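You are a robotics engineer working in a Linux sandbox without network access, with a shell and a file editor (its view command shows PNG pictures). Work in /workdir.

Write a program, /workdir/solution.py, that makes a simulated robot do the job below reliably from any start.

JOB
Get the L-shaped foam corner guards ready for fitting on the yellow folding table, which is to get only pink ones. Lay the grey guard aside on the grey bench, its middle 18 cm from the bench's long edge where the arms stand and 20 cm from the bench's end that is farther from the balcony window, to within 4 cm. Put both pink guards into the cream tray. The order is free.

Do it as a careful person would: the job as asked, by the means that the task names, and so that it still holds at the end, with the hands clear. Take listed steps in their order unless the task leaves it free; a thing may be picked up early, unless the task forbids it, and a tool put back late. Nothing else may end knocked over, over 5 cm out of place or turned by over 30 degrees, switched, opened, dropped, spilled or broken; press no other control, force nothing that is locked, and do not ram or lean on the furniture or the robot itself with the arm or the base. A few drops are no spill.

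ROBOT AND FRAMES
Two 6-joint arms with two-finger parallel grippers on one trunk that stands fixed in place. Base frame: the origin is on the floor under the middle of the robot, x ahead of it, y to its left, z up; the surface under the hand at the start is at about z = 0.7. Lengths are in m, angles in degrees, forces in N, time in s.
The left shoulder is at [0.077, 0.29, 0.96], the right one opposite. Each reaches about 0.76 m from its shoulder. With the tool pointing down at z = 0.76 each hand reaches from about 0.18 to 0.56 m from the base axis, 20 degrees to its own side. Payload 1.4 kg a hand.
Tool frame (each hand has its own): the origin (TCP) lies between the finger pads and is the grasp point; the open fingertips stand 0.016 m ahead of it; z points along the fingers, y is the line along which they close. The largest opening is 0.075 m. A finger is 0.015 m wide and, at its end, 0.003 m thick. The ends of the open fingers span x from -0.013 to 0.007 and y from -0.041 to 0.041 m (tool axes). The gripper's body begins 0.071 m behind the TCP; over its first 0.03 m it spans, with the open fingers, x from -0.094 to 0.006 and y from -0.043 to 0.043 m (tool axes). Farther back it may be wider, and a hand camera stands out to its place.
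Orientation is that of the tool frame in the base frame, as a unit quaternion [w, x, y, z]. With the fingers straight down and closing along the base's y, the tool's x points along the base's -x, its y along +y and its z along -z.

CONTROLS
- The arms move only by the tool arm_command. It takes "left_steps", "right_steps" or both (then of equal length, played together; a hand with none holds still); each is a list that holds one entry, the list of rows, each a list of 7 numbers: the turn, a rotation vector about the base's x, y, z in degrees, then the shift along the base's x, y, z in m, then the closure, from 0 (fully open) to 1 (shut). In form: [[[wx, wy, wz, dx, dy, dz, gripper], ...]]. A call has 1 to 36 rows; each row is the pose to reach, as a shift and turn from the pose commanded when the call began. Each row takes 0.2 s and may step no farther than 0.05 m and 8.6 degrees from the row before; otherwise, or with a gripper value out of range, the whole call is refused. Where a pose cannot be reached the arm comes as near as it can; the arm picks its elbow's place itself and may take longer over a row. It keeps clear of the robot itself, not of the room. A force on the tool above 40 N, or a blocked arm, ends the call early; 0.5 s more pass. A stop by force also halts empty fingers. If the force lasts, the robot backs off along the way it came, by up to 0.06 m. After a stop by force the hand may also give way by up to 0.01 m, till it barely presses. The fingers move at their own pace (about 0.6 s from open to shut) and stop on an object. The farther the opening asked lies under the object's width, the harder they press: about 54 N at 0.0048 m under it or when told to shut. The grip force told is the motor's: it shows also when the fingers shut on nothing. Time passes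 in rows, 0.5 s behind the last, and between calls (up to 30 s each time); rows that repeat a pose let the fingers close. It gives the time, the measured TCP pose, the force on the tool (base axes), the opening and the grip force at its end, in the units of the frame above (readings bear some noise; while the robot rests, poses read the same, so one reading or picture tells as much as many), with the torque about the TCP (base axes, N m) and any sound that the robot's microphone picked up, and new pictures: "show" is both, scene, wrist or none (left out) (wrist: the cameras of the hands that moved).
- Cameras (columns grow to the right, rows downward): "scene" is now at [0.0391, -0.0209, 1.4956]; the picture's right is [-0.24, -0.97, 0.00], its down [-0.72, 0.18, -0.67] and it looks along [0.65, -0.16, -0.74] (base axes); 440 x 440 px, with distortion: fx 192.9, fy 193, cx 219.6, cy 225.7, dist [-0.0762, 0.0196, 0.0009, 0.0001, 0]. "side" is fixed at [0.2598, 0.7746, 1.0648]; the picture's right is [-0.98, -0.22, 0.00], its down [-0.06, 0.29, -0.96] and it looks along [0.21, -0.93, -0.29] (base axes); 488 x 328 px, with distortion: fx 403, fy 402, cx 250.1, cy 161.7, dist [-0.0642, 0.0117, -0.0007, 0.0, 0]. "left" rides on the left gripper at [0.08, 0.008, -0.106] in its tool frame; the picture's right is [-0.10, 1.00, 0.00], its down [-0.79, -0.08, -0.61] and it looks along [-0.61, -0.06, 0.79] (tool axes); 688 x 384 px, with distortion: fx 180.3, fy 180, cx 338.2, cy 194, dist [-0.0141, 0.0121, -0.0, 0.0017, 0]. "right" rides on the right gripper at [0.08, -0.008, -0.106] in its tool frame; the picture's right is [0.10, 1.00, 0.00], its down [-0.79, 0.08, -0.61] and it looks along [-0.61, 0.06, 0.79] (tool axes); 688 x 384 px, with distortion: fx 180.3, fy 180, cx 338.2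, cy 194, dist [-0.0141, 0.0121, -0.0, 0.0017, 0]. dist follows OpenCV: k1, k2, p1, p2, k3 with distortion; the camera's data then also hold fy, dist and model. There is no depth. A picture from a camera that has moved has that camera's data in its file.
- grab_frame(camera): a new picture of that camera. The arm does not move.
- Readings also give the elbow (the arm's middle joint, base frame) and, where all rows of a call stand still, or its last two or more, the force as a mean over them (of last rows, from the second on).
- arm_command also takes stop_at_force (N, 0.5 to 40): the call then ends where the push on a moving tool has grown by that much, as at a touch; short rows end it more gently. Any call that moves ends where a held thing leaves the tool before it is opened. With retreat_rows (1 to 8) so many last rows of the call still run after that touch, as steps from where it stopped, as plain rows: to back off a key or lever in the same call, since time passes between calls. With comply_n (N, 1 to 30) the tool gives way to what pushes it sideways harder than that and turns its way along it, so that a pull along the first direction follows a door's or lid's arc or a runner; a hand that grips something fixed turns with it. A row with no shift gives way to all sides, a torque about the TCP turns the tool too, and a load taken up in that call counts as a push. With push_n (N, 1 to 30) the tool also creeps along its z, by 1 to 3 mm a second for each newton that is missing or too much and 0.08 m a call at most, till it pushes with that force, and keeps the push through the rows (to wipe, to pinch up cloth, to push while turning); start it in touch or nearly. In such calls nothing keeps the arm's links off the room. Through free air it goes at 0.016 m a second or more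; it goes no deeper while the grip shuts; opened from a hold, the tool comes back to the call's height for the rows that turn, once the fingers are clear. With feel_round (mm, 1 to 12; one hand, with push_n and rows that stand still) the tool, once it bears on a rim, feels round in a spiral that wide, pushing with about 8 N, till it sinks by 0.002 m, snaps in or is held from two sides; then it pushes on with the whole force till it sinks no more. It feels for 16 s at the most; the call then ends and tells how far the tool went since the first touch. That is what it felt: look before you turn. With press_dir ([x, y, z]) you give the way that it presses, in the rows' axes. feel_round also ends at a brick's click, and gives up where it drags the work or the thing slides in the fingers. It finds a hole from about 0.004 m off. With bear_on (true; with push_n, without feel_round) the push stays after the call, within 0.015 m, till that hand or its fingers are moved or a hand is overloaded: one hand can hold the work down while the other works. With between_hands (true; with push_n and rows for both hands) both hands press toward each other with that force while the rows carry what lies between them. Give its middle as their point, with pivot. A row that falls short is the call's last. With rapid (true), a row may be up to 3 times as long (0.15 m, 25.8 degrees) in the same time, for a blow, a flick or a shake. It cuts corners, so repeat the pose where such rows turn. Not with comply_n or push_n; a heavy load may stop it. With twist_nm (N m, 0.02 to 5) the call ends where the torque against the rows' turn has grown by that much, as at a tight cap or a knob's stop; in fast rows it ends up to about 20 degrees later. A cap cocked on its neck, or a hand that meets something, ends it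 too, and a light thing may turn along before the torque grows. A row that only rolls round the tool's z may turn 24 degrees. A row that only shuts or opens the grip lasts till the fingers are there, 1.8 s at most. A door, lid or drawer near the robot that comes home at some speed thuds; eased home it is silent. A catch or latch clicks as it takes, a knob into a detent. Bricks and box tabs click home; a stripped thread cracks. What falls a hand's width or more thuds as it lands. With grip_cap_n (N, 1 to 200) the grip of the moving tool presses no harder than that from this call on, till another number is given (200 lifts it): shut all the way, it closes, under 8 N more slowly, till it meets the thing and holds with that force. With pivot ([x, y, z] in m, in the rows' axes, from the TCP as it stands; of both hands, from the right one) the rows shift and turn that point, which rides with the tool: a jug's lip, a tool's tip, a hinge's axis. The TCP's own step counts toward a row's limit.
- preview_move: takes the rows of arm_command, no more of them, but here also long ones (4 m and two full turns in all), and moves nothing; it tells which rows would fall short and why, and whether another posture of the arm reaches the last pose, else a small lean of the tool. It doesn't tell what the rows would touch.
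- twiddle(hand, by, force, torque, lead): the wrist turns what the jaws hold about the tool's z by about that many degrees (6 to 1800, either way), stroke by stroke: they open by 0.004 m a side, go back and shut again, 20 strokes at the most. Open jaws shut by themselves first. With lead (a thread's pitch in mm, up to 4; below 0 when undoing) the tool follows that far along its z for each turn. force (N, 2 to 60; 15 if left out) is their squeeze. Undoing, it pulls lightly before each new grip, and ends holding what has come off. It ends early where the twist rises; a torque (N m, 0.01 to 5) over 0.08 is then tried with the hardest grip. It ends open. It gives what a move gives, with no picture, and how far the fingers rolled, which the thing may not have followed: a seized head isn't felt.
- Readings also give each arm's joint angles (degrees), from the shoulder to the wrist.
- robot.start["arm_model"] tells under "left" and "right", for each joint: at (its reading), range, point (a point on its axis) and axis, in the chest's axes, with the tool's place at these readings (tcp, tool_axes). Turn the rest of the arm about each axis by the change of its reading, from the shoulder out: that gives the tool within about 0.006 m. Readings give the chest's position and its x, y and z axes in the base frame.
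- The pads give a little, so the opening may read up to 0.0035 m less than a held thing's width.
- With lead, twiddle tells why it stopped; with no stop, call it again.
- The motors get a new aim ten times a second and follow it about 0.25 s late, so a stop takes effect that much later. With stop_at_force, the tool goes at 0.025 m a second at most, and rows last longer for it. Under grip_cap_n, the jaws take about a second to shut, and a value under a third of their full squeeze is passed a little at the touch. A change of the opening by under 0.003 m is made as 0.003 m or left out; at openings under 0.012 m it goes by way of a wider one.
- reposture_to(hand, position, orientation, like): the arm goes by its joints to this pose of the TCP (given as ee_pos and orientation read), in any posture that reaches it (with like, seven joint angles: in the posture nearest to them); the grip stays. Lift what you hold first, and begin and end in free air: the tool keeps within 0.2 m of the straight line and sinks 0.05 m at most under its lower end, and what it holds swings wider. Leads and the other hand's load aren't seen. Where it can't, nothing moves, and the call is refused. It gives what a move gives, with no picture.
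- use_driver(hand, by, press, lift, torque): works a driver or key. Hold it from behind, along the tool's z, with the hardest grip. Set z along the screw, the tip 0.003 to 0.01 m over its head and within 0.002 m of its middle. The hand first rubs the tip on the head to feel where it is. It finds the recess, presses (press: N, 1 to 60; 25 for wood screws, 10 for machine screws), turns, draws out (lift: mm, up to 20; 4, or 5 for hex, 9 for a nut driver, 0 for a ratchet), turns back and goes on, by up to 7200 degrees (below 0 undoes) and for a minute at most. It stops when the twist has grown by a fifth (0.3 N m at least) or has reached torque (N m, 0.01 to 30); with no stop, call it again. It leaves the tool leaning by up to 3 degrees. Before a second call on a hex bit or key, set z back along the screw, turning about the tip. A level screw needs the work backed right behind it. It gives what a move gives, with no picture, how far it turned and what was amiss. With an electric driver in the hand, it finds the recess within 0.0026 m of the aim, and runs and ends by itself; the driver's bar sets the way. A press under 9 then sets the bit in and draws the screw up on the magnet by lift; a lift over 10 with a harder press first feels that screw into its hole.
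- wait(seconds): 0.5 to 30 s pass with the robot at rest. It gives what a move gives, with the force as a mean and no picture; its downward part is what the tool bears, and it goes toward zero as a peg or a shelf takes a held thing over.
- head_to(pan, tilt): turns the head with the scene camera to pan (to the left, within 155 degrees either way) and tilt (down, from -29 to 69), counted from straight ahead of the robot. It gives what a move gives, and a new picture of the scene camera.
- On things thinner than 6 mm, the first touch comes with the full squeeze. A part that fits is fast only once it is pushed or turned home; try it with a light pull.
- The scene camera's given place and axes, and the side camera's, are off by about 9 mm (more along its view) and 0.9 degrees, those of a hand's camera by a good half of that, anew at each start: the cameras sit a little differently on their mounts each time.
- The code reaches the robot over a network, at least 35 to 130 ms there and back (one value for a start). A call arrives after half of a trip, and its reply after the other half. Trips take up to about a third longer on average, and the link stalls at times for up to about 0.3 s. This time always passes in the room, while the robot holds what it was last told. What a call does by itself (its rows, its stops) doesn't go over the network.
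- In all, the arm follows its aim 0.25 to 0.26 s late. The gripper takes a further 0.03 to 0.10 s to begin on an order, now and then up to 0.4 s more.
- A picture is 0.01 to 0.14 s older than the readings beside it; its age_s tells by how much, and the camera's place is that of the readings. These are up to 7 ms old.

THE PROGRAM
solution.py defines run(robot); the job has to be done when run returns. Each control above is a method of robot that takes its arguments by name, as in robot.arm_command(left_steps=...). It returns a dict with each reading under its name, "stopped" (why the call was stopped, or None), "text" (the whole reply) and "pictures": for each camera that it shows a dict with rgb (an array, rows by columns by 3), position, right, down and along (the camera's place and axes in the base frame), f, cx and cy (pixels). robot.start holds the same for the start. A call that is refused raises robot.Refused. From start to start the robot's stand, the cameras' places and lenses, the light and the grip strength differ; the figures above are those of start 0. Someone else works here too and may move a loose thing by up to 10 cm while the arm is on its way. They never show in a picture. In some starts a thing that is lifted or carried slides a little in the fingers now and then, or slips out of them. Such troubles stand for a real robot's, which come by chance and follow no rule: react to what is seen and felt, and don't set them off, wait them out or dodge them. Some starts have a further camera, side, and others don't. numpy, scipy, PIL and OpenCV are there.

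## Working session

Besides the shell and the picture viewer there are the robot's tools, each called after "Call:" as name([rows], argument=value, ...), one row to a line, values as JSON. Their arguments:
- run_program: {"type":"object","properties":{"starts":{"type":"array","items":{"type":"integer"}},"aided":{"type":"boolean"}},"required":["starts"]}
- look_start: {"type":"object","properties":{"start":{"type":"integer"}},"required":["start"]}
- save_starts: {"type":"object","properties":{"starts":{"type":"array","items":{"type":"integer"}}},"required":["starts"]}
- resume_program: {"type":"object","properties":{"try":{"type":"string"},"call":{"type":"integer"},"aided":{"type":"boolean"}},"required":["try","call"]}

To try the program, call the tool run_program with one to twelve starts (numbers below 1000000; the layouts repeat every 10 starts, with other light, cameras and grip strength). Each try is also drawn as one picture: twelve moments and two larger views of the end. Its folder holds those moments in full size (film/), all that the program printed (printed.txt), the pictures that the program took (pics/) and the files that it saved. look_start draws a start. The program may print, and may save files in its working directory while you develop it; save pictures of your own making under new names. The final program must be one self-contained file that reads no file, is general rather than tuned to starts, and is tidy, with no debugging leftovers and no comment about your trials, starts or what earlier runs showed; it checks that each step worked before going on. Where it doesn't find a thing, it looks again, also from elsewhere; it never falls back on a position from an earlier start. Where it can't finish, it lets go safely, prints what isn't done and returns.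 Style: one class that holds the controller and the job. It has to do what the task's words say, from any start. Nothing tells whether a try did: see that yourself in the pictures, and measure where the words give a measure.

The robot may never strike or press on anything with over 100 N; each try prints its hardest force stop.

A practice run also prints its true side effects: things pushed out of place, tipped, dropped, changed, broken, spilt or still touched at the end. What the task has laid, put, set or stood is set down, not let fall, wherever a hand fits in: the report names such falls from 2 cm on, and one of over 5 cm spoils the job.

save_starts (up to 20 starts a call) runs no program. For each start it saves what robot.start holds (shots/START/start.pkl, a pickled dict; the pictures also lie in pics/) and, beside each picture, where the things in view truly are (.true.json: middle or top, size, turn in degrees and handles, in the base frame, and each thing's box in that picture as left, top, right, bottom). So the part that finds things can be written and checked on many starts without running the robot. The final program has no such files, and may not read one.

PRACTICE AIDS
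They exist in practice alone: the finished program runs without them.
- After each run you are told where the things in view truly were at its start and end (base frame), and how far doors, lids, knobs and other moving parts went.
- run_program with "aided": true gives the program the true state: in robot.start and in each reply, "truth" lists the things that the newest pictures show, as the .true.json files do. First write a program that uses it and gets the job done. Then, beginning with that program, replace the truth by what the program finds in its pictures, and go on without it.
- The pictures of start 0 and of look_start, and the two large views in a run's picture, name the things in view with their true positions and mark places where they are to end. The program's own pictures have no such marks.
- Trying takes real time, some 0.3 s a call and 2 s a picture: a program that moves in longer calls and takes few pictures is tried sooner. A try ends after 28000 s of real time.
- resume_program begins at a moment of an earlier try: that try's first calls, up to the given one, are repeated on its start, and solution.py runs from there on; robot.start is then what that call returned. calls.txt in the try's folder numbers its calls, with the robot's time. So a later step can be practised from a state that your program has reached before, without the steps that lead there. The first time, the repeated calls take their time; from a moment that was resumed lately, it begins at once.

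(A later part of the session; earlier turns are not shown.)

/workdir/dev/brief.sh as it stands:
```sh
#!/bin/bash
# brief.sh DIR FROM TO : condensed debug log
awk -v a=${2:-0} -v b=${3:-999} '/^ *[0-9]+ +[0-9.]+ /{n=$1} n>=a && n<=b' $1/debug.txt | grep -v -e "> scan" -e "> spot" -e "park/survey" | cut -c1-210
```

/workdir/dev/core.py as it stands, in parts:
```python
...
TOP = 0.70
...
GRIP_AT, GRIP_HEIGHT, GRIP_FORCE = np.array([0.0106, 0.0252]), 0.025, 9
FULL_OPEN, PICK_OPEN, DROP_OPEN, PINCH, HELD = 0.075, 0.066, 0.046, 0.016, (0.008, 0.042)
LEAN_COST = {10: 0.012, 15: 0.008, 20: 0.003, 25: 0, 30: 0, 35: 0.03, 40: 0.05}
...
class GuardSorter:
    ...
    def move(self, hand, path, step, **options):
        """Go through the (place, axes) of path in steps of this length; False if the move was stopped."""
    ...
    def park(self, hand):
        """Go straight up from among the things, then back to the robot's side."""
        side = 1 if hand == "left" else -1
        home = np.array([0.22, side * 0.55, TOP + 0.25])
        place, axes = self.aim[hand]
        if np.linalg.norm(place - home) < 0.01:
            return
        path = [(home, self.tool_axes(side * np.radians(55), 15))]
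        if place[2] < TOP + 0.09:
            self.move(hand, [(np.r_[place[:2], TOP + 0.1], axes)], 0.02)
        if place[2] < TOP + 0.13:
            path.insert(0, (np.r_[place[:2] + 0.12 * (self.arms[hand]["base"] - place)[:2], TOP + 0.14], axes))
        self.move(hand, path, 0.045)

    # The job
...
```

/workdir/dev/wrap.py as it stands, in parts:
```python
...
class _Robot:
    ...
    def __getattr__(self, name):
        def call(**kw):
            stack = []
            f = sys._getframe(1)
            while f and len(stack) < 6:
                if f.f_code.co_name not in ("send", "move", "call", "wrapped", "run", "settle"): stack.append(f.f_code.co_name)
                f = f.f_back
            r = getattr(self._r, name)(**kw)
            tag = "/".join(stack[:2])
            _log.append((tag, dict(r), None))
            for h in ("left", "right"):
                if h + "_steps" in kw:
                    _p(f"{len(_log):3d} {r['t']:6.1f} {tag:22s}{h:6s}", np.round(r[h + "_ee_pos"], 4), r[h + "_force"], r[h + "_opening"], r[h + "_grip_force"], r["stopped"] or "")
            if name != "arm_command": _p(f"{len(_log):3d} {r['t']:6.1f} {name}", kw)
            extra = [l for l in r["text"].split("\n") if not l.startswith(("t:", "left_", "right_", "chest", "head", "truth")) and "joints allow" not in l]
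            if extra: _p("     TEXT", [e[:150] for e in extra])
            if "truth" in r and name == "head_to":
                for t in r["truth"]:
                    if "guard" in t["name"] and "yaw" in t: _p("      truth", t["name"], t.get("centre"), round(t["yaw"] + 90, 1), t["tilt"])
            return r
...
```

```bash
cd /workdir && dev/brief.sh runs/041_start205 0 200 | tail -110; cat runs/041_start205/printed.txt
```

```text
      truth spare corner guard [0.504, -0.337, 0.717] 7.0 90
      truth corner guard [0.471, -0.092, 0.719] -50.0 90
      truth guard tray [0.488, -0.128, 0.717] 0.0 0
      truth corner guard [0.527, -0.088, 0.735] -4.0 0
      > survey bench [0.4556 0.0651 0.5] tray [0.4805 -0.1154 0.8] grey [0.4997 -0.3239 7.6] pinks ([0.5320 -0.0768 178.1], [0.4663 -0.0813 312.4]) offset [-2. 10.  0.]
      > next_move (pink, [0.5320 -0.0768 178.1], (right, 1, 1, 30), [0.4256 0.0649 150.5])
 59  148.3 <genexpr>/hover       right  [ 0.4747 -0.1228  0.8493] [-5.1, -2.0, 0.9] 0.0659 0.0 
 60  149.6 <genexpr>/hover       right  [ 0.5007 -0.1126  0.8087] [-3.7, -1.8, 0.7] 0.0659 0.1 
      > sight_guard guess [0.5320 -0.0768 178.1] -> ([0.5469 -0.0632 192.3], -0.009)
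 61  151.9 <genexpr>/close_in    right  [ 0.5462 -0.0866  0.7588] [-4.6, -1.2, 1.5] 0.0659 0.1 
      > sight_guard guess [0.5469 -0.0632 192.3] -> None
      > sight_leaning guess [0.5320 -0.0768 178.1] -> ([0.5192 -0.0824 -139.7], 0.033)
 62  158.6 <genexpr>/hover       right  [ 0.4816 -0.1277  0.839 ] [4.5, 1.0, -2.5] 0.0659 0.0 
 63  159.8 <genexpr>/hover       right  [ 0.5089 -0.1168  0.8095] [-10.3, -2.1, 0.4] 0.0659 0.1 
 64  161.1 <genexpr>/lay_flat    right  [ 0.5293 -0.1098  0.7965] [-5.9, -2.0, 0.5] 0.0659 0.1 
 65  162.5 <genexpr>/pick        right  [ 0.5297 -0.1081  0.7615] [-0.2, 0.1, 2.3] 0.0659 0.1 
 66  163.5 <genexpr>/pick        right  [ 0.5269 -0.1087  0.7577] [2.3, -0.6, 1.0] 0.0659 0.2 
 67  167.9 <genexpr>/set_gap     right  [ 0.5272 -0.1085  0.7576] [3.9, 0.3, 0.8] 0.017 0.2 
 68  169.5 <genexpr>/set_gap     right  [ 0.5264 -0.1087  0.7564] [0.7, -0.5, 0.4] 0.0662 0.0 
      > pick False aim [ 0.5274 -0.1085  0.7581]
      > transfer slipped True
 69  171.0 <genexpr>/park        right  [ 0.5216 -0.1097  0.792 ] [0.6, 0.0, -2.3] 0.0662 0.2 
 70  176.4 <genexpr>/park        right  [ 0.2198 -0.5498  0.9512] [-1.3, 1.8, -1.9] 0.0662 0.1 
 71  177.5 head_to {'pan': -8, 'tilt': 55}
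      truth spare corner guard [0.504, -0.337, 0.717] 7.0 90
      truth corner guard [0.469, -0.087, 0.719] -49.0 90
      truth guard tray [0.488, -0.123, 0.717] 1.0 0
      truth corner guard [0.536, -0.082, 0.729] -15.0 20
      > survey bench [0.4710 0.0788 0.5] tray [0.4960 -0.0967 0.9] grey [0.5154 -0.3112 7.7] pinks ([0.4795 -0.0636 313.8], [0.5368 -0.0556 346.9]) offset [13. 23.  0.]
      > next_move (pink, [0.5368 -0.0556 346.9], (right, -1, 0, 30), [0.4410 0.0785 30.5])
 72  183.9 <genexpr>/hover       right  [ 0.4961 -0.1023  0.8493] [-5.9, -5.3, 0.2] 0.0662 0.0 
 73  185.1 <genexpr>/hover       right  [ 0.524  -0.0889  0.8092] [-10.8, -7.1, -1.2] 0.0662 0.0 
      > sight_guard guess [0.5368 -0.0556 346.9] -> None
      > sight_leaning guess [0.5368 -0.0556 346.9] -> ([0.5510 -0.0778 120.3], 0.027)
 74  192.4 <genexpr>/hover       right  [ 0.4775 -0.1027  0.8401] [2.8, 1.3, 0.7] 0.0662 0.0 
 75  193.6 <genexpr>/hover       right  [ 0.5042 -0.0896  0.8092] [-4.4, -2.6, 0.0] 0.0662 0.0 
 76  194.8 <genexpr>/lay_flat    right  [ 0.5259 -0.0795  0.7911] [-5.7, -1.8, 0.8] 0.0662 0.0 
 77  196.2 <genexpr>/pick        right  [ 0.5299 -0.078   0.7627] [3.1, 1.9, 2.5] 0.0662 0.8 
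 78  197.2 <genexpr>/pick        right  [ 0.5295 -0.076   0.7545] [1.8, 2.2, 3.0] 0.0662 0.7 
 79  199.7 <genexpr>/set_gap     right  [ 0.5289 -0.0784  0.7579] [5.7, 4.2, 3.7] 0.0414 1.4 
      > pick True aim [ 0.5239 -0.0813  0.7522]
 80  202.3 <genexpr>/carry       right  [ 0.5187 -0.083   0.7946] [4.4, 1.3, 0.1] 0.0011 0.0 stopped in row 4 (right hand): the held thing left the tool; the commanded pose is now the measured one
     TEXT ['stopped in row 4 (right hand): the held thing left the tool; the commanded pose is now the measured one']
 81  203.9 <genexpr>/set_gap     right  [ 0.5188 -0.0834  0.7945] [0.8, 1.0, 0.1] 0.0459 0.0 
      > transfer slipped True
 82  207.6 <genexpr>/park        right  [ 0.219  -0.5505  0.9492] [-2.3, 4.0, -1.6] 0.0459 0.1 
 83  208.7 head_to {'pan': -8, 'tilt': 55}
      truth spare corner guard [0.504, -0.337, 0.717] 7.0 90
      truth corner guard [0.475, -0.092, 0.719] -52.0 90
      truth guard tray [0.494, -0.129, 0.717] -3.0 0
      truth corner guard [0.545, -0.097, 0.729] -20.0 20
      > survey bench [0.4707 0.0788 0.5] tray [0.5012 -0.1030 -2.1] grey [0.5151 -0.3109 7.7] pinks ([0.4861 -0.0679 310.2], [0.5469 -0.0702 342.7]) offset [13. 23.  0.]
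      > next_move (pink, [0.5469 -0.0702 342.7], (right, 1, 0, 30), [0.4257 0.0784 330.5])
 84  215.1 <genexpr>/hover       right  [ 0.5209 -0.0736  0.8487] [-6.2, -2.3, -0.3] 0.0659 0.1 
 85  216.3 <genexpr>/hover       right  [ 0.5478 -0.0605  0.8103] [-5.4, -2.8, 0.9] 0.0659 0.1 
      > sight_guard guess [0.5469 -0.0702 342.7] -> None
      > sight_leaning guess [0.5469 -0.0702 342.7] -> ([0.5593 -0.0878 -24.0], 0.027)
 86  222.1 <genexpr>/hover       right  [ 0.5339 -0.0881  0.8405] [4.3, 3.2, 0.0] 0.0659 0.3 
 87  223.3 <genexpr>/hover       right  [ 0.5583 -0.0773  0.8089] [-6.2, -1.8, 0.2] 0.0659 0.0 
 88  224.5 <genexpr>/lay_flat    right  [ 0.5813 -0.067   0.791 ] [-6.5, -2.4, 1.1] 0.0659 0.1 
 89  226.0 <genexpr>/pick        right  [ 0.5815 -0.0687  0.7559] [-6.3, -2.9, 2.7] 0.0659 0.1 
 90  227.0 <genexpr>/pick        right  [ 0.5824 -0.0689  0.7548] [3.3, 2.3, 2.7] 0.0659 0.1 
 91  231.2 <genexpr>/set_gap     right  [ 0.5834 -0.0665  0.7566] [3.7, 2.2, 2.5] 0.0163 0.9 
 92  232.8 <genexpr>/set_gap     right  [ 0.5824 -0.0686  0.755 ] [3.2, 1.7, 1.9] 0.0662 0.0 
      > pick False aim [ 0.5792 -0.0691  0.7515]
      > transfer slipped True
 93  234.2 <genexpr>/park        right  [ 0.5734 -0.0728  0.7903] [1.7, 1.4, -1.6] 0.0662 0.1 
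 94  238.1 <genexpr>/park        right  [ 0.2195 -0.5504  0.9492] [-1.5, 3.4, -2.4] 0.0662 0.1 
 95  239.2 head_to {'pan': -8, 'tilt': 55}
      truth spare corner guard [0.504, -0.337, 0.717] 7.0 90
      truth corner guard [0.478, -0.085, 0.719] -55.0 90
      truth guard tray [0.495, -0.123, 0.717] -7.0 0
      truth corner guard [0.549, -0.094, 0.729] -23.0 20
      > survey bench [0.4708 0.0796 0.5] tray [0.5022 -0.0965 -6.3] grey [0.5149 -0.3107 7.6] pinks ([0.4885 -0.0609 305.4], [0.5495 -0.0660 337.9]) offset [13. 23.  0.]
      > next_move (pink, [0.5495 -0.0660 337.9], (right, 1, 0, 30), [0.4408 0.0793 30.5])
 96  245.7 <genexpr>/hover       right  [ 0.5249 -0.0697  0.8505] [-8.7, -6.1, 0.0] 0.0662 0.0 
 97  246.9 <genexpr>/hover       right  [ 0.5508 -0.0574  0.8106] [-6.3, -2.9, 0.0] 0.0662 0.0 
      > sight_guard guess [0.5495 -0.0660 337.9] -> None
      > sight_leaning guess [0.5495 -0.0660 337.9] -> ([0.5644 -0.0854 -28.5], 0.025)
 98  252.8 <genexpr>/hover       right  [ 0.5396 -0.0868  0.841 ] [3.8, 3.3, -0.8] 0.0662 0.1 
 99  254.1 <genexpr>/hover       right  [ 0.567  -0.0756  0.8113] [-10.8, -5.1, 0.4] 0.0662 0.1 
100  255.6 <genexpr>/lay_flat    right  [ 0.5871 -0.0674  0.7877] [-7.6, -2.8, 0.5] 0.0662 0.0 
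101  257.0 <genexpr>/pick        right  [ 0.5893 -0.0671  0.7579] [0.2, 0.4, 2.6] 0.0662 0.0 
102  258.0 <genexpr>/pick        right  [ 0.5904 -0.0663  0.7563] [5.0, 3.8, 3.6] 0.0662 0.1 
103  262.4 <genexpr>/set_gap     right  [ 0.5912 -0.0649  0.7565] [1.3, 1.0, 2.3] 0.017 0.7 
104  264.0 <genexpr>/set_gap     right  [ 0.5887 -0.0674  0.7517] [0.1, -0.5, 3.4] 0.0659 0.1 
      > pick False aim [ 0.5858 -0.0683  0.7503]
      > transfer slipped True
105  265.6 <genexpr>/park        right  [ 0.5773 -0.0727  0.7892] [1.8, -0.6, -2.2] 0.0659 0.0 
106  269.5 <genexpr>/park        right  [ 0.2184 -0.5514  0.95  ] [-1.7, 3.9, -3.0] 0.0659 0.1 
107  270.6 head_to {'pan': -8, 'tilt': 55}
      truth spare corner guard [0.504, -0.337, 0.717] 7.0 90
      truth corner guard [0.483, -0.078, 0.719] -58.0 90
      truth guard tray [0.499, -0.115, 0.717] -10.0 0
      truth corner guard [0.555, -0.09, 0.729] -24.0 20
      > survey bench [0.4708 0.0790 0.5] tray [0.5059 -0.0887 -9.4] grey [0.5154 -0.3114 7.8] pinks ([0.4947 -0.0564 298.6], [0.5553 -0.0634 338.3]) offset [13. 23.  0.]
      > next_move (pink, [0.5553 -0.0634 338.3], (left, -1, 0, 40), [0.4256 0.0985 330.5])
108  278.3 <genexpr>/hover       left   [ 0.5177 -0.0589  0.8481] [-10.9, 6.9, 0.6] 0.0659 0.1 
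109  279.5 <genexpr>/hover       left   [ 0.5418 -0.0777  0.8111] [-6.5, 5.2, 0.3] 0.0659 0.1 
      > sight_guard guess [0.5553 -0.0634 338.3] -> None
      > sight_leaning guess [0.5553 -0.0634 338.3] -> ([0.5599 -0.0901 -171.7], 0.030)
      > transfer slipped True
110  289.0 <genexpr>/park        left   [0.2195 0.5487 0.9493] [-0.3, -1.0, -0.8] 0.0659 0.0 
111  290.1 head_to {'pan': -8, 'tilt': 55}
      truth spare corner guard [0.504, -0.337, 0.717] 7.0 90
      truth corner guard [0.483, -0.078, 0.719] -58.0 90
      truth guard tray [0.499, -0.115, 0.717] -10.0 0
      truth corner guard [0.555, -0.09, 0.729] -24.0 20
      > survey bench [0.4708 0.0792 0.5] tray [0.5060 -0.0885 -9.1] grey [0.5151 -0.3114 7.7] pinks ([0.4942 -0.0538 304.6], [0.5556 -0.0636 336.3]) offset [13. 23.  0.]
      > next_move None
Not done: a guard that slipped was not set down anew.
```

```bash
cd /workdir && python - <<'EOF'
p='dev/core.py'
s=open(p).read()
old='''        """Go straight up from among the things, then back to the robot's side."""
'''
new='''        """Go straight up from among the things, opening wide over the rim so that none stays wedged, then to the robot's side."""
'''
assert old in s
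s=s.replace(old,new)
old='''        if place[2] < TOP + 0.09:
            self.move(hand, [(np.r_[place[:2], TOP + 0.1], axes)], 0.02)
'''
new='''        if place[2] < TOP + 0.09:
            clear = np.r_[place[:2], max(place[2], TOP + 0.07)], axes
            self.move(hand, [clear], 0.02)
            self.gap[hand] = PICK_OPEN
            self.move(hand, [clear] * 3 + [(np.r_[place[:2], TOP + 0.1], axes)], 0.02)
'''
assert old in s
s=s.replace(old,new)
old='0.075, 0.066, 0.046, 0.016, (0.008, 0.042)'
assert old in s
s=s.replace(old,'0.075, 0.066, 0.046, 0.013, (0.008, 0.042)')
open(p,'w').write(s)
p='dev/wrap.py'
s=open(p).read()
s=s.replace('("send", "move", "call",','("<genexpr>", "send", "move", "call",')
open(p,'w').write(s)
EOF
cat dev/core.py dev/wrap.py > solution.py && python -m py_compile solution.py && echo ok; dev/brief.sh runs/041_start145 20 75 | cut -c1-170
```

```text
ok
 20   52.2 <genexpr>/hover       left   [0.4589 0.0765 0.8478] [-4.5, 1.7, 0.9] 0.0661 0.1 
 21   53.4 <genexpr>/hover       left   [0.4826 0.0639 0.8082] [-3.6, 1.6, 0.7] 0.0661 0.0 
      > sight_guard guess [0.4919 0.0778 1.5] -> ([0.4918 0.0689 1.7], 0.003)
 22   55.6 <genexpr>/close_in    left   [0.5047 0.0455 0.766 ] [-3.9, 3.5, 0.8] 0.0661 0.0 
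      > sight_guard guess [0.4918 0.0689 1.7] -> ([0.4889 0.0644 1.9], 0.003)
 23   57.6 <genexpr>/pick        left   [0.5057 0.0372 0.733 ] [-0.6, -0.5, 1.2] 0.0661 0.0 
 24   58.6 <genexpr>/pick        left   [0.4978 0.0408 0.7251] [1.6, -0.5, 0.4] 0.0661 0.0 
 25   62.5 <genexpr>/set_gap     left   [0.4973 0.0408 0.7239] [-0.6, 1.9, -1.0] 0.028 7.7 
      > pick True aim [0.5004 0.0396 0.7284]
 26   64.5 <genexpr>/carry       left   [0.4821 0.0022 0.7815] [1.2, -1.1, -2.8] 0.0262 5.4 
 27   66.3 <genexpr>/carry       left   [ 0.4528 -0.1101  0.7993] [-6.8, 6.9, 0.6] 0.0248 6.4 
      > sight_tray guess [0.4849 -0.1365 0.8] -> [0.4856 -0.1332 1.9]
 28   70.5 <genexpr>/set_down    left   [ 0.4491 -0.1108  0.7711] [1.1, 0.2, -0.1] 0.0 0.0 stopped in row 3 (left hand): the held thing left the tool; the commanded pose 
     TEXT ['stopped in row 3 (left hand): the held thing left the tool; the commanded pose is now the measured one']
 29   72.1 <genexpr>/set_gap     left   [ 0.4492 -0.1107  0.771 ] [-0.5, -0.1, 0.4] 0.0458 0.0 
      > transfer slipped True
 30   73.3 <genexpr>/park        left   [ 0.4463 -0.1078  0.7873] [-1.0, 0.5, -2.4] 0.0458 0.2 
 31   78.7 <genexpr>/park        left   [0.2188 0.5472 0.9507] [-1.4, -4.1, -3.1] 0.0458 0.2 
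 32   79.8 head_to {'pan': -8, 'tilt': 55}
      truth spare corner guard [0.499, -0.329, 0.717] 7.0 90
      truth corner guard [0.44, -0.086, 0.726] 22.0 118
      truth guard tray [0.49, -0.13, 0.717] 0.0 0
      truth corner guard [0.512, 0.23, 0.717] 0.0 90
      > survey bench [0.4624 0.0560 0.1] tray [0.4883 -0.1318 0.4] grey [0.4986 -0.3296 8.3] pinks ([0.5120 0.2297 2.2], [0.4403 -0.0899 210.3]) offset [ -7. -11.   0.]
      > next_move (pink, [0.4403 -0.0899 210.3], (right, 1, 1, 25), [0.4579 -0.0821 225.4])
 33   90.5 <genexpr>/hover       right  [ 0.3982 -0.1393  0.8464] [-3.4, -0.6, 0.4] 0.0658 0.1 
 34   91.7 <genexpr>/hover       right  [ 0.4252 -0.1263  0.808 ] [-3.5, -1.8, 0.1] 0.0658 0.1 
      > sight_guard guess [0.4403 -0.0899 210.3] -> ([0.4386 -0.0824 208.7], 0.003)
 35   93.7 <genexpr>/close_in    right  [ 0.439  -0.1088  0.7659] [-2.7, -2.3, 1.2] 0.0658 0.1 
      > sight_guard guess [0.4386 -0.0824 208.7] -> None
      > sight_leaning guess [0.4403 -0.0899 210.3] -> ([0.4519 -0.0576 121.3], 0.035)
 36  102.3 <genexpr>/hover       right  [ 0.3804 -0.0893  0.8372] [0.1, -1.2, -3.3] 0.0658 0.1 
 37  103.5 <genexpr>/hover       right  [ 0.4033 -0.0731  0.8065] [-3.0, -3.2, 1.3] 0.0658 0.1 
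 38  104.7 <genexpr>/lay_flat    right  [ 0.4279 -0.0581  0.7995] [-5.8, -4.5, 0.9] 0.0658 0.0 
 39  106.1 <genexpr>/pick        right  [ 0.4276 -0.0589  0.763 ] [-0.4, 1.0, 2.0] 0.0658 0.1 
 40  107.1 <genexpr>/pick        right  [ 0.4231 -0.0629  0.7588] [1.8, 2.7, -1.1] 0.0658 0.0 
 41  111.8 <genexpr>/set_gap     right  [ 0.4232 -0.0641  0.758 ] [0.3, 1.6, -0.1] 0.0185 8.7 
 42  113.3 <genexpr>/set_gap     right  [ 0.4232 -0.0641  0.758 ] [0.9, 0.7, 0.5] 0.0658 0.1 
      > pick False aim [ 0.4248 -0.0616  0.7601]
      > transfer slipped True
 43  114.7 <genexpr>/park        right  [ 0.42   -0.0676  0.7925] [-1.0, -0.3, -2.9] 0.0658 0.1 
 44  118.1 <genexpr>/park        right  [ 0.2168 -0.5476  0.9508] [-2.3, 2.9, -1.3] 0.0658 0.0 
 45  119.2 head_to {'pan': -8, 'tilt': 55}
      truth spare corner guard [0.499, -0.329, 0.717] 7.0 90
      truth corner guard [0.439, -0.095, 0.726] 22.0 119
      truth guard tray [0.49, -0.13, 0.717] 0.0 0
      truth corner guard [0.512, 0.23, 0.717] 0.0 90
      > survey bench [0.4609 0.0636 0.1] tray [0.4860 -0.1251 0.6] grey [0.4968 -0.3226 8.1] pinks ([0.5094 0.2363 0.9], [0.4396 -0.0923 206.4]) offset [-9. -4.  0.]
      > next_move (pink, [0.4396 -0.0923 206.4], (left, -1, 1, 25), [0.4459 0.0636 210.1])
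 46  129.8 <genexpr>/hover       left   [ 0.3833 -0.0393  0.8485] [-4.5, 4.8, 0.7] 0.0658 0.1 
 47  130.9 <genexpr>/hover       left   [ 0.4032 -0.0604  0.8076] [-1.9, 2.6, 0.9] 0.0658 0.0 
      > sight_guard guess [0.4396 -0.0923 206.4] -> ([0.4488 -0.1190 212.2], -0.006)
 48  133.2 <genexpr>/close_in    left   [ 0.4292 -0.1033  0.7596] [-3.0, 4.5, 1.3] 0.0658 0.1 
      > sight_guard guess [0.4488 -0.1190 212.2] -> ([0.4524 -0.1129 211.1], -0.010)
 49  135.0 <genexpr>/line_up     left   [ 0.4295 -0.0949  0.7848] [0.7, -1.2, -1.9] 0.0658 0.0 
 50  135.9 <genexpr>/line_up     left   [ 0.4322 -0.0926  0.7871] [-2.0, 2.8, -1.3] 0.0658 0.0 
 51  136.9 <genexpr>/line_up     left   [ 0.4335 -0.0952  0.7871] [-2.4, 2.3, 0.3] 0.0658 0.1 
 52  138.1 <genexpr>/line_up     left   [ 0.4349 -0.0966  0.7704] [-1.1, 0.9, 1.8] 0.0658 0.1 
 53  139.1 <genexpr>/line_up     left   [ 0.4326 -0.095   0.7584] [-0.3, -0.3, 1.6] 0.0658 0.0 
 54  140.1 <genexpr>/line_up     left   [ 0.4321 -0.0941  0.7486] [-0.5, -0.1, 1.4] 0.0658 0.1 
      > line_up True aim [ 0.4325 -0.0942  0.7154]
 55  141.3 <genexpr>/pick        left   [ 0.4411 -0.1051  0.7426] [-4.6, 5.1, 5.3] 0.0658 0.2 
      > pick False aim [ 0.4325 -0.0942  0.7264]
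      > pull_clear [0.4396 -0.0923 211.1]
      > transfer slipped True
 56  143.1 <genexpr>/park        left   [ 0.429  -0.0894  0.7905] [-0.8, 0.5, -1.7] 0.0658 0.2 
 57  147.1 <genexpr>/park        left   [0.2196 0.5485 0.9478] [-3.3, -5.2, -2.6] 0.0658 0.2 
 58  148.2 head_to {'pan': -8, 'tilt': 55}
      truth spare corner guard [0.499, -0.329, 0.717] 7.0 90
      truth corner guard [0.44, -0.097, 0.726] 16.0 116
      truth guard tray [0.489, -0.13, 0.717] 0.0 0
      truth corner guard [0.512, 0.23, 0.717] 0.0 90
      > survey bench [0.4699 0.0373 0.1] tray [0.4945 -0.1511 0.4] grey [0.5059 -0.3489 8.0] pinks ([0.5182 0.2093 2.0], [0.4473 -0.1211 204.5]) offset [  1. -30.   0.]
      > next_move (pink, [0.4473 -0.1211 204.5], (right, -1, 1, 25), [0.4399 0.0373 210.1])
 59  157.3 <genexpr>/hover       right  [ 0.3791 -0.1262  0.8466] [-3.4, -3.4, -0.1] 0.0658 0.1 
 60  158.5 <genexpr>/hover       right  [ 0.406  -0.1104  0.809 ] [-2.6, -2.3, 0.5] 0.0658 0.2 
      > sight_guard guess [0.4473 -0.1211 204.5] -> ([0.4595 -0.0909 196.6], -0.004)
 61  160.7 <genexpr>/close_in    right  [ 0.447  -0.0695  0.7584] [-0.9, -1.5, 1.4] 0.0658 0.0 
      > sight_guard guess [0.4595 -0.0909 196.6] -> ([0.4569 -0.0905 197.7], -0.002)
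 62  162.7 <genexpr>/line_up     right  [ 0.4412 -0.0703  0.791 ] [0.9, 0.2, -2.2] 0.0658 0.0 
 63  163.7 <genexpr>/line_up     right  [ 0.4464 -0.0657  0.7988] [0.0, -1.0, -1.0] 0.0658 0.1 
 64  164.9 <genexpr>/line_up     right  [ 0.4482 -0.0636  0.7945] [0.4, 0.1, 2.0] 0.0658 0.1 
 65  166.1 <genexpr>/line_up     right  [ 0.4447 -0.0653  0.7735] [1.1, 0.0, 1.7] 0.0658 0.0 
 66  167.0 <genexpr>/line_up     right  [ 0.4438 -0.0675  0.7653] [-0.1, -0.1, 1.8] 0.0658 0.1 
 67  168.1 <genexpr>/line_up     right  [ 0.4429 -0.0676  0.7563] [-1.1, -1.4, 1.5] 0.0658 0.0 
      > line_up True aim [ 0.4449 -0.0667  0.7227]
 68  169.3 <genexpr>/pick        right  [ 0.4486 -0.0649  0.7404] [-3.2, -2.9, 3.2] 0.0658 0.1 
 69  170.3 <genexpr>/pick        right  [ 0.4513 -0.0649  0.7398] [1.6, 2.2, 4.2] 0.0658 0.3 
 70  174.4 <genexpr>/set_gap     right  [ 0.4533 -0.0677  0.74  ] [-0.4, 0.3, 3.5] 0.0224 11.8 
      > pick True aim [ 0.4449 -0.0667  0.7337]
 71  175.6 <genexpr>/pull_clear  right  [ 0.4487 -0.0674  0.7409] [3.8, 1.9, 1.9] 0.0224 11.7 
 72  177.0 <genexpr>/pull_clear  right  [ 0.4559 -0.0812  0.7412] [-4.7, -2.1, 1.9] 0.0224 10.4 
 73  178.2 <genexpr>/pull_clear  right  [ 0.4713 -0.0789  0.7404] [-3.8, -2.4, 3.4] 0.0224 10.6 
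 74  179.6 <genexpr>/set_gap     right  [ 0.4722 -0.0783  0.7401] [-3.8, -1.3, 3.6] 0.0462 0.1 
      > pull_clear [0.4473 -0.1211 197.7]
      > transfer slipped True
 75  181.2 <genexpr>/park        right  [ 0.4656 -0.0837  0.7914] [-0.4, 0.5, -1.9] 0.0462 0.0 
```

Call:
run_program(starts=[145,200,204,205,207,14143,27181,210,211,212], aided=true)

```text
start 145: the program ran to its end; ended at 154 s after 64 calls; force stops 0; side effects: none; picture: runs/042_start145/film.png
truly, at the start (base frame, m): spare corner guard middle [0.512, -0.13, 0.719], turned -90.0 degrees; grey bench top [0.465, 0.055, 0.7], turned -90.0 degrees; corner guard middle [0.492, 0.07, 0.717], turned -90.0 degrees; guard tray middle [0.49, -0.13, 0.717], turned -90.0 degrees; corner guard middle [0.512, 0.23, 0.717], turned -90.0 degrees
truly, at the end (base frame, m): spare corner guard middle [0.502, -0.331, 0.717], turned -83.0 degrees; grey bench top [0.465, 0.055, 0.7], turned -90.0 degrees; corner guard middle [0.459, -0.082, 0.719], turned -140.0 degrees; guard tray middle [0.49, -0.13, 0.717], turned -90.0 degrees; corner guard middle [0.515, -0.153, 0.719], turned -88.0 degrees
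truly, parts that move: inner table legs turns from 0 (shut) to 60 (open) degrees: -0 at the start, -0 to -0 on the way, -0 at the end
Done: the grey guard lies aside and both pink guards are in the tray.

start 200: the program ran to its end; ended at 148 s after 64 calls; force stops 0; side effects: none; picture: runs/042_start200/film.png
truly, at the start (base frame, m): spare corner guard middle [0.512, -0.08, 0.719], turned -90.0 degrees; grey bench top [0.465, 0.105, 0.7], turned -90.0 degrees; corner guard middle [0.492, 0.12, 0.717], turned -90.0 degrees; guard tray middle [0.49, -0.08, 0.717], turned -90.0 degrees; corner guard middle [0.512, 0.28, 0.717], turned -90.0 degrees
truly, at the end (base frame, m): spare corner guard middle [0.501, -0.298, 0.717], turned -92.0 degrees; grey bench top [0.465, 0.105, 0.7], turned -90.0 degrees; corner guard middle [0.454, -0.038, 0.719], turned -46.0 degrees; guard tray middle [0.49, -0.08, 0.717], turned -90.0 degrees; corner guard middle [0.516, -0.111, 0.719], turned -91.0 degrees
truly, parts that move: inner table legs turns from 0 (shut) to 60 (open) degrees: -0 at the start, -0 to -0 on the way, -0 at the end
Done: the grey guard lies aside and both pink guards are in the tray.

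start 204: the program ran to its end; ended at 193 s after 78 calls; force stops 0; side effects: none; picture: runs/042_start204/film.png
truly, at the start (base frame, m): spare corner guard middle [0.562, -0.08, 0.719], turned -90.0 degrees; grey bench top [0.515, 0.105, 0.7], turned -90.0 degrees; corner guard middle [0.542, 0.12, 0.717], turned -90.0 degrees; guard tray middle [0.54, -0.08, 0.717], turned -90.0 degrees; corner guard middle [0.562, 0.28, 0.717], turned -90.0 degrees
truly, at the end (base frame, m): spare corner guard middle [0.545, -0.291, 0.717], turned -68.0 degrees; grey bench top [0.515, 0.105, 0.7], turned -90.0 degrees; corner guard middle [0.498, -0.04, 0.719], turned -132.0 degrees; guard tray middle [0.54, -0.08, 0.717], turned -90.0 degrees; corner guard middle [0.569, -0.104, 0.719], turned -85.0 degrees
truly, parts that move: spray bottle trigger turns from 0 (shut) to 20 (open) degrees: -0 at the start, -0 to -0 on the way, -0 at the end
Done: the grey guard lies aside and both pink guards are in the tray.

start 205: the program ran to its end; ended at 304 s after 127 calls; force stops 0; side effects: none; picture: runs/042_start205/film.png
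truly, at the start (base frame, m): spare corner guard middle [0.512, -0.13, 0.719], turned -90.0 degrees; grey bench top [0.465, 0.055, 0.7], turned -90.0 degrees; corner guard middle [0.492, 0.07, 0.717], turned -90.0 degrees; guard tray middle [0.49, -0.13, 0.717], turned -90.0 degrees; corner guard middle [0.512, 0.23, 0.717], turned -90.0 degrees
truly, at the end (base frame, m): spare corner guard middle [0.503, -0.338, 0.717], turned -85.0 degrees; grey bench top [0.465, 0.055, 0.7], turned -90.0 degrees; corner guard middle [0.455, -0.081, 0.719], turned -53.0 degrees; guard tray middle [0.494, -0.129, 0.717], turned -90.0 degrees; corner guard middle [0.529, -0.152, 0.719], turned -88.0 degrees
truly, parts that move: inner table legs turns from 0 (shut) to 60 (open) degrees: -0 at the start, -0 to -0 on the way, -0 at the end
Done: the grey guard lies aside and both pink guards are in the tray.

start 207: the program ran to its end; ended at 178 s after 72 calls; force stops 0; side effects: none; picture: runs/042_start207/film.png
truly, at the start (base frame, m): spare corner guard middle [0.562, -0.08, 0.719], turned -90.0 degrees; grey bench top [0.515, 0.105, 0.7], turned -90.0 degrees; corner guard middle [0.542, 0.12, 0.717], turned -90.0 degrees; guard tray middle [0.54, -0.08, 0.717], turned -90.0 degrees; corner guard middle [0.562, 0.28, 0.717], turned -90.0 degrees
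truly, at the end (base frame, m): spare corner guard middle [0.549, -0.295, 0.717], turned -88.0 degrees; grey bench top [0.515, 0.105, 0.7], turned -90.0 degrees; corner guard middle [0.499, -0.122, 0.719], turned -134.0 degrees; guard tray middle [0.539, -0.08, 0.717], turned -90.0 degrees; corner guard middle [0.497, -0.04, 0.719], turned -130.0 degrees
Done: the grey guard lies aside and both pink guards are in the tray.

start 14143: the program ran to its end; ended at 123 s after 51 calls; force stops 0; side effects: none; picture: runs/042_start14143/film.png
truly, at the start (base frame, m): spare corner guard middle [0.512, -0.08, 0.719], turned -90.0 degrees; grey bench top [0.465, 0.105, 0.7], turned -90.0 degrees; corner guard middle [0.492, 0.12, 0.717], turned -90.0 degrees; guard tray middle [0.49, -0.08, 0.717], turned -90.0 degrees; corner guard middle [0.512, 0.28, 0.717], turned -90.0 degrees
truly, at the end (base frame, m): spare corner guard middle [0.502, -0.297, 0.717], turned -84.0 degrees; grey bench top [0.465, 0.105, 0.7], turned -90.0 degrees; corner guard middle [0.45, -0.036, 0.719], turned -54.0 degrees; guard tray middle [0.49, -0.08, 0.717], turned -90.0 degrees; corner guard middle [0.465, -0.118, 0.719], turned -166.0 degrees
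Done: the grey guard lies aside and both pink guards are in the tray.

start 27181: the program ran to its end; ended at 155 s after 64 calls; force stops 0; side effects: none; picture: runs/042_start27181/film.png
truly, at the start (base frame, m): spare corner guard middle [0.562, -0.08, 0.719], turned -90.0 degrees; grey bench top [0.515, 0.105, 0.7], turned -90.0 degrees; corner guard middle [0.542, 0.12, 0.717], turned -90.0 degrees; guard tray middle [0.54, -0.08, 0.717], turned -90.0 degrees; corner guard middle [0.562, 0.28, 0.717], turned -90.0 degrees
truly, at the end (base frame, m): spare corner guard middle [0.549, -0.294, 0.717], turned -89.0 degrees; grey bench top [0.515, 0.105, 0.7], turned -90.0 degrees; corner guard middle [0.495, -0.042, 0.719], turned -116.0 degrees; guard tray middle [0.542, -0.082, 0.717], turned -90.0 degrees; corner guard middle [0.562, -0.106, 0.719], turned -73.0 degrees
truly, parts that move: inner table legs turns from 0 (shut) to 60 (open) degrees: -0 at the start, -0 to -0 on the way, -0 at the end
Done: the grey guard lies aside and both pink guards are in the tray.

start 210: the program ran to its end; ended at 157 s after 66 calls; force stops 0; side effects: none; picture: runs/042_start210/film.png
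truly, at the start (base frame, m): spare corner guard middle [0.512, -0.08, 0.719], turned -90.0 degrees; grey bench top [0.465, 0.105, 0.7], turned -90.0 degrees; corner guard middle [0.492, 0.12, 0.717], turned -90.0 degrees; guard tray middle [0.49, -0.08, 0.717], turned -90.0 degrees; corner guard middle [0.512, 0.28, 0.717], turned -90.0 degrees
truly, at the end (base frame, m): spare corner guard middle [0.505, -0.314, 0.717], turned -90.0 degrees; grey bench top [0.465, 0.105, 0.7], turned -90.0 degrees; corner guard middle [0.453, -0.04, 0.719], turned -45.0 degrees; guard tray middle [0.49, -0.08, 0.717], turned -90.0 degrees; corner guard middle [0.511, -0.128, 0.719], turned -39.0 degrees
truly, parts that move: spray bottle trigger turns from 0 (shut) to 20 (open) degrees: -0 at the start, -0 to -0 on the way, -0 at the end
Done: the grey guard lies aside and both pink guards are in the tray.

start 211: the program ran to its end; ended at 153 s after 64 calls; force stops 0; side effects: none; picture: runs/042_start211/film.png
truly, at the start (base frame, m): spare corner guard middle [0.562, -0.08, 0.719], turned -90.0 degrees; grey bench top [0.515, 0.105, 0.7], turned -90.0 degrees; corner guard middle [0.542, 0.12, 0.717], turned -90.0 degrees; guard tray middle [0.54, -0.08, 0.717], turned -90.0 degrees; corner guard middle [0.562, 0.28, 0.717], turned -90.0 degrees
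truly, at the end (base frame, m): spare corner guard middle [0.546, -0.299, 0.717], turned -88.0 degrees; grey bench top [0.515, 0.105, 0.7], turned -90.0 degrees; corner guard middle [0.499, -0.038, 0.719], turned -135.0 degrees; guard tray middle [0.542, -0.074, 0.717], turned -90.0 degrees; corner guard middle [0.566, -0.097, 0.719], turned -89.0 degrees
Done: the grey guard lies aside and both pink guards are in the tray.

start 212: the program ran to its end; ended at 152 s after 64 calls; force stops 0; side effects: none; picture: runs/042_start212/film.png
truly, at the start (base frame, m): spare corner guard middle [0.512, -0.13, 0.719], turned -90.0 degrees; grey bench top [0.465, 0.055, 0.7], turned -90.0 degrees; corner guard middle [0.492, 0.07, 0.717], turned -90.0 degrees; guard tray middle [0.49, -0.13, 0.717], turned -90.0 degrees; corner guard middle [0.512, 0.23, 0.717], turned -90.0 degrees
truly, at the end (base frame, m): spare corner guard middle [0.498, -0.354, 0.717], turned -90.0 degrees; grey bench top [0.465, 0.055, 0.7], turned -90.0 degrees; corner guard middle [0.457, -0.09, 0.719], turned -105.0 degrees; guard tray middle [0.49, -0.13, 0.717], turned -90.0 degrees; corner guard middle [0.519, -0.157, 0.719], turned -88.0 degrees
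truly, parts that move: spray bottle trigger turns from 0 (shut) to 20 (open) degrees: -0 at the start, -0 to -0 on the way, -0 at the end; inner table legs turns from 0 (shut) to 60 (open) degrees: -0 at the start, -0 to -0 on the way, -0 at the end
Done: the grey guard lies aside and both pink guards are in the tray.
```

```bash
cd /workdir && for d in runs/042_*; do echo "== $d: lost $(grep -c 'TEXT.*left the tool' $d/debug.txt) thud $(grep -c thud $d/debug.txt)"; grep -e "next_move" -e "> transfer" -e "pull_clear \[" -e "sight_leaning" -e "^ *[0-9].*left the tool" $d/debug.txt | cut -c1-150; done
```

```text
== runs/042_start14143: lost 0 thud 0
      > next_move (grey, [0.5236 -0.0893 0.8], (right, 1, 0, 30), [0.5073 -0.3121 -0.3])
      > transfer slipped False
      > next_move (pink, [0.4930 0.1223 -0.4], (left, -1, 0, 25), [0.4488 -0.0385 44.4])
      > transfer slipped False
      > next_move (pink, [0.5118 0.2828 -1.2], (left, 1, 0, 30), [0.4598 -0.1136 284.3])
      > transfer slipped False
      > next_move None
== runs/042_start145: lost 0 thud 0
      > next_move (grey, [0.5193 -0.1215 0.2], (right, 1, 0, 30), [0.5053 -0.3362 0.1])
      > transfer slipped False
      > next_move (pink, [0.4917 0.0772 0.4], (left, -1, 0, 30), [0.4582 -0.0725 314.5])
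      > transfer slipped False
      > next_move (pink, [0.5112 0.2283 0.7], (left, 1, 0, 25), [0.4175 0.1155 0.1])
      > transfer slipped False
      > next_move (pink, [0.4249 0.1220 5.7], (right, 1, 0, 30), [0.5221 -0.1494 0.2])
      > transfer slipped False
      > next_move None
== runs/042_start200: lost 0 thud 0
      > next_move (grey, [0.5089 -0.0723 0.3], (right, 1, 0, 25), [0.4926 -0.2870 -0.6])
      > transfer slipped False
      > next_move (pink, [0.4994 0.1170 2.1], (left, -1, 0, 30), [0.4541 -0.0453 43.8])
      > transfer slipped False
      > next_move (pink, [0.5204 0.2716 3.3], (left, 1, 0, 25), [0.4220 0.1187 -0.6])
      > transfer slipped False
      > next_move (pink, [0.4258 0.1364 6.1], (right, 1, 0, 30), [0.5210 -0.1118 -0.9])
      > transfer slipped False
      > next_move None
== runs/042_start204: lost 1 thud 0
      > next_move (grey, [0.5647 -0.0656 1.1], (right, 1, 0, 30), [0.5531 -0.2740 0.5])
 12   32.2 set_down/transfer     right  [ 0.5598 -0.2643  0.748 ] [4.0, -1.2, 0.5] 0.0101 0.0 stopped in row 3 (right hand): the held thing left the t
      > transfer slipped True
      > next_move (grey, [0.5875 -0.3043 11.0], (right, 1, 0, 25), [0.5516 -0.2902 15.5])
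      > transfer slipped False
      > next_move (pink, [0.5381 0.1116 0.3], (left, 1, 0, 30), [0.4956 -0.0465 315.9])
      > transfer slipped False
      > next_move (pink, [0.5653 0.2883 0.3], (left, -1, 0, 25), [0.4573 0.0968 30.4])
      > transfer slipped False
      > next_move (pink, [0.4609 0.0892 27.8], (right, 1, 0, 30), [0.5627 -0.1005 0.6])
      > transfer slipped False
      > next_move None
== runs/042_start205: lost 2 thud 0
      > next_move (grey, [0.5107 -0.1271 0.6], (right, 1, 0, 30), [0.4968 -0.3484 0.5])
      > transfer slipped False
      > next_move (pink, [0.4863 0.0744 2.1], (left, -1, 0, 30), [0.4592 -0.0751 315.4])
 27   67.7 carry/transfer        left   [0.4859 0.0027 0.7835] [-3.6, 1.1, 0.8] 0.0 3.0 stopped in row 7 (left hand): the held thing left the tool; th
      > transfer slipped True
      > next_move (pink, [0.4459 -0.0002 242.4], (left, -1, 1, 25), [0.4462 0.0531 240.5])
      > pull_clear [0.4459 -0.0002 243.2]
      > transfer slipped True
      > next_move (pink, [0.4499 0.0310 240.4], (right, 1, 1, 25), [0.4582 -0.0786 225.5])
 58  144.6 carry/transfer        right  [ 0.4647 -0.0954  0.7825] [-2.1, 0.3, -0.6] 0.0089 0.0 stopped in row 6 (right hand): the held thing left the 
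      > transfer slipped True
      > next_move (pink, [0.4477 -0.0932 221.6], (right, -1, 1, 25), [0.5291 -0.1635 225.3])
      > pull_clear [0.4477 -0.0932 221.0]
      > transfer slipped True
      > next_move (pink, [0.4673 -0.0926 224.6], (right, 1, 1, 25), [0.4535 -0.0708 226.5])
      > transfer slipped False
      > next_move (pink, [0.5123 0.2398 1.6], (left, 1, 0, 25), [0.4178 0.1188 0.5])
      > transfer slipped False
      > next_move (pink, [0.4245 0.1097 2.8], (right, 1, 0, 30), [0.5307 -0.1533 1.0])
      > transfer slipped False
      > next_move None
== runs/042_start207: lost 2 thud 0
      > next_move (grey, [0.5664 -0.0638 -0.7], (right, 1, 0, 30), [0.5516 -0.2811 0.3])
      > transfer slipped False
      > next_move (pink, [0.5422 0.1197 0.9], (left, 1, 0, 30), [0.4970 -0.0413 315.2])
 26   66.5 carry/transfer        left   [0.5466 0.1046 0.7783] [4.9, -2.5, 0.2] 0.0016 0.0 stopped in row 7 (left hand): the held thing left the tool;
      > transfer slipped True
      > next_move (pink, [0.5611 0.0724 -0.6], (left, 1, 0, 30), [0.5022 -0.0379 315.3])
 38   97.9 carry/transfer        left   [ 0.526  -0.0287  0.7864] [0.0, 0.8, 0.3] 0.0 9.5 stopped in row 8 (left hand): the held thing left the tool; 
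      > transfer slipped True
      > next_move (pink, [0.5244 -0.0555 281.6], (right, 1, 0, 30), [0.5036 -0.1190 315.3])
      > transfer slipped False
      > next_move (pink, [0.5614 0.2807 0.7], (left, 1, 0, 30), [0.4965 -0.0424 315.4])
      > transfer slipped False
      > next_move None
== runs/042_start210: lost 0 thud 0
      > next_move (grey, [0.5109 -0.0855 1.3], (right, 1, 0, 30), [0.4996 -0.3116 1.0])
      > transfer slipped False
      > next_move (pink, [0.4916 0.1147 0.5], (left, -1, 0, 30), [0.4524 -0.0468 45.1])
      > transfer slipped False
      > next_move (pink, [0.5126 0.2718 2.0], (left, -1, 0, 25), [0.4219 0.0874 31.0])
      > transfer slipped False
      > next_move (pink, [0.4374 0.1094 30.2], (right, 1, 0, 30), [0.5268 -0.1283 45.8])
      > transfer slipped False
      > next_move None
== runs/042_start211: lost 0 thud 0
      > next_move (grey, [0.5546 -0.0865 -2.7], (right, 1, 0, 30), [0.5410 -0.3112 0.6])
      > transfer slipped False
      > next_move (pink, [0.5395 0.1267 0.7], (left, 1, 0, 30), [0.4994 -0.0364 314.9])
      > transfer slipped False
      > next_move (pink, [0.5595 0.2811 1.7], (left, -1, 0, 25), [0.4511 0.0992 30.6])
      > transfer slipped False
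      > next_move (pink, [0.4624 0.0990 31.8], (right, 1, 0, 30), [0.5703 -0.0951 0.5])
      > transfer slipped False
      > next_move None
== runs/042_start212: lost 0 thud 0
      > next_move (grey, [0.5168 -0.1324 -2.2], (right, -1, 0, 30), [0.4998 -0.3520 -0.6])
      > transfer slipped False
      > next_move (pink, [0.4950 0.0688 1.2], (left, -1, 0, 30), [0.4537 -0.0978 344.3])
      > transfer slipped False
      > next_move (pink, [0.5193 0.2264 0.5], (left, 1, 0, 25), [0.4232 0.1099 -0.5])
      > transfer slipped False
      > next_move (pink, [0.4163 0.1171 5.9], (right, 1, 0, 30), [0.5135 -0.1594 -0.8])
      > transfer slipped False
      > next_move None
== runs/042_start27181: lost 0 thud 0
      > next_move (grey, [0.5735 -0.0828 1.3], (right, 1, 0, 30), [0.5572 -0.3055 0.0])
      > transfer slipped False
      > next_move (pink, [0.5426 0.1255 -0.9], (left, 1, 0, 30), [0.4996 -0.0343 314.5])
      > transfer slipped False
      > next_move (pink, [0.5595 0.2807 -1.7], (left, 1, 0, 25), [0.4505 0.1021 0.0])
      > transfer slipped False
      > next_move (pink, [0.4457 0.0998 9.2], (right, 1, 0, 30), [0.5549 -0.1076 14.4])
      > transfer slipped False
      > next_move None
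```

```bash
cd /workdir && grep -l -E "pan'?[:=] ?-?(6|7|8|9|1[0-5])[0-9]" runs/*/calls.txt | head; ls runs | head -20; head -30 runs/001*/calls.txt | cut -c1-200 | head -50; ls dev
```

```text
002_start1
003_start0
004_start1
004_start10
004_start11
004_start12
004_start2
004_start3
004_start4
004_start5
004_start6
004_start7
004_start8
004_start9
005_start5
006_start1
006_start10
006_start11
006_start12
006_start13
brief.sh
core.py
core_v1.py
core_v2.py
core_v3.py
core_v4.py
core_v5.py
crop.py
ctrl.py
data.py
final_v6.py
final_v7.py
heads.py
kin.py
mounts.pkl
o1.txt
o2.txt
out.png
probe.py
sheet.py
staged_v8.py
t1.py
t10.py
t11.py
t12.py
t13.py
t14.py
t15.py
t16.py
t17.py
t18.py
t19.py
t2.py
t20.py
t21.py
t22.py
t23.py
t24.py
t25.py
t25b.py
t26.py
t27.py
t28.py
t29.py
t3.py
t30.py
t31.py
t32.py
t33.py
t34.py
t35.py
t36.py
t37.py
t38.py
t4.py
t40.py
t41.py
t42.py
t43.py
t44.py
t5.py
t6.py
t7.py
t8.py
t9.py
vis.py
wrap.pyhead: cannot open 'runs/001*/calls.txt' for reading: No such file or directory
```

```bash
cd /workdir && cat dev/probe.py | head -60; head -20 runs/002_start1/calls.txt | cut -c1-200; ls runs/002_start1/pics | head -30; head -20 runs/003_start0/calls.txt | cut -c1-200; ls; ls shots | head -50
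```

```text
# ---- development probes: wrong or missing estimates, to exercise the fallback branches ----
_count = {"survey": 0, "transfer": 0}
_survey, _head, _transfer, _close = GuardSorter.survey, GuardSorter.look_with_head, GuardSorter.transfer, GuardSorter.close_in


def _probe_survey(self):
    _count["survey"] += 1
    _survey(self)
    if _count["survey"] == 2:
        self.grey = self.grey + [-0.03, 0.06, 0] if self.in_tray(self.grey) else self.grey
        self.pinks = [pink + [-0.03, 0.06, 0] for pink in self.pinks]
        _p("      PROBE guard estimates shifted")
    if _count["survey"] == 4:
        self.tray = self.tray + [-0.02, -0.05, 0]
        _p("      PROBE tray estimate shifted")


def _probe_head(self, pan, tilt):
    _head(self, pan, tilt)
    if _count["survey"] == 1:
        self.pinks = sorted(self.pinks, key=lambda pink: pink[1])[:1]
        self.grey = None
        _p("      PROBE head finds withheld")


GuardSorter.survey, GuardSorter.look_with_head = _probe_survey, _probe_head
000_left.json
000_left.png
000_right.json
000_right.png
000_scene.json
000_scene.png
000_side.json
000_side.png
1 3.0 s arm_command
2 6.1 s arm_command
3 7.4 s head_to
4 8.8 s head_to
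5 10.4 s head_to
6 11.9 s head_to
7 15.6 s arm_command
8 16.8 s arm_command
9 17.8 s arm_command
10 19.6 s arm_command
11 20.6 s arm_command
12 20.6 s grab_frame
13 23.8 s arm_command
14 23.9 s grab_frame
15 25.2 s arm_command
16 25.3 s grab_frame
17 27.7 s arm_command
18 29.3 s arm_command
19 30.5 s arm_command
20 31.8 s arm_command
__pycache__
dev
pics
runs
shots
solution.py
start0
view
0
1
10
11
12
13
14
15
16
17
18
19
2
3
4
5
6
7
8
9head: cannot open 'runs/002_start1/calls.txt' for reading: No such file or directory
```

```bash
cd /workdir && cat > solution.py <<'EOF'
import pickle
def run(robot):
    out = []
    for pan in (-150, -120, -90, -60, -30, 0, 30, 60, 90, 120, 150):
        r = robot.head_to(pan=pan, tilt=0)
        out.append((pan, dict(r["pictures"]["scene"])))
    pickle.dump(out, open("pan.pkl", "wb"))
EOF
```

```text
(no output)
```

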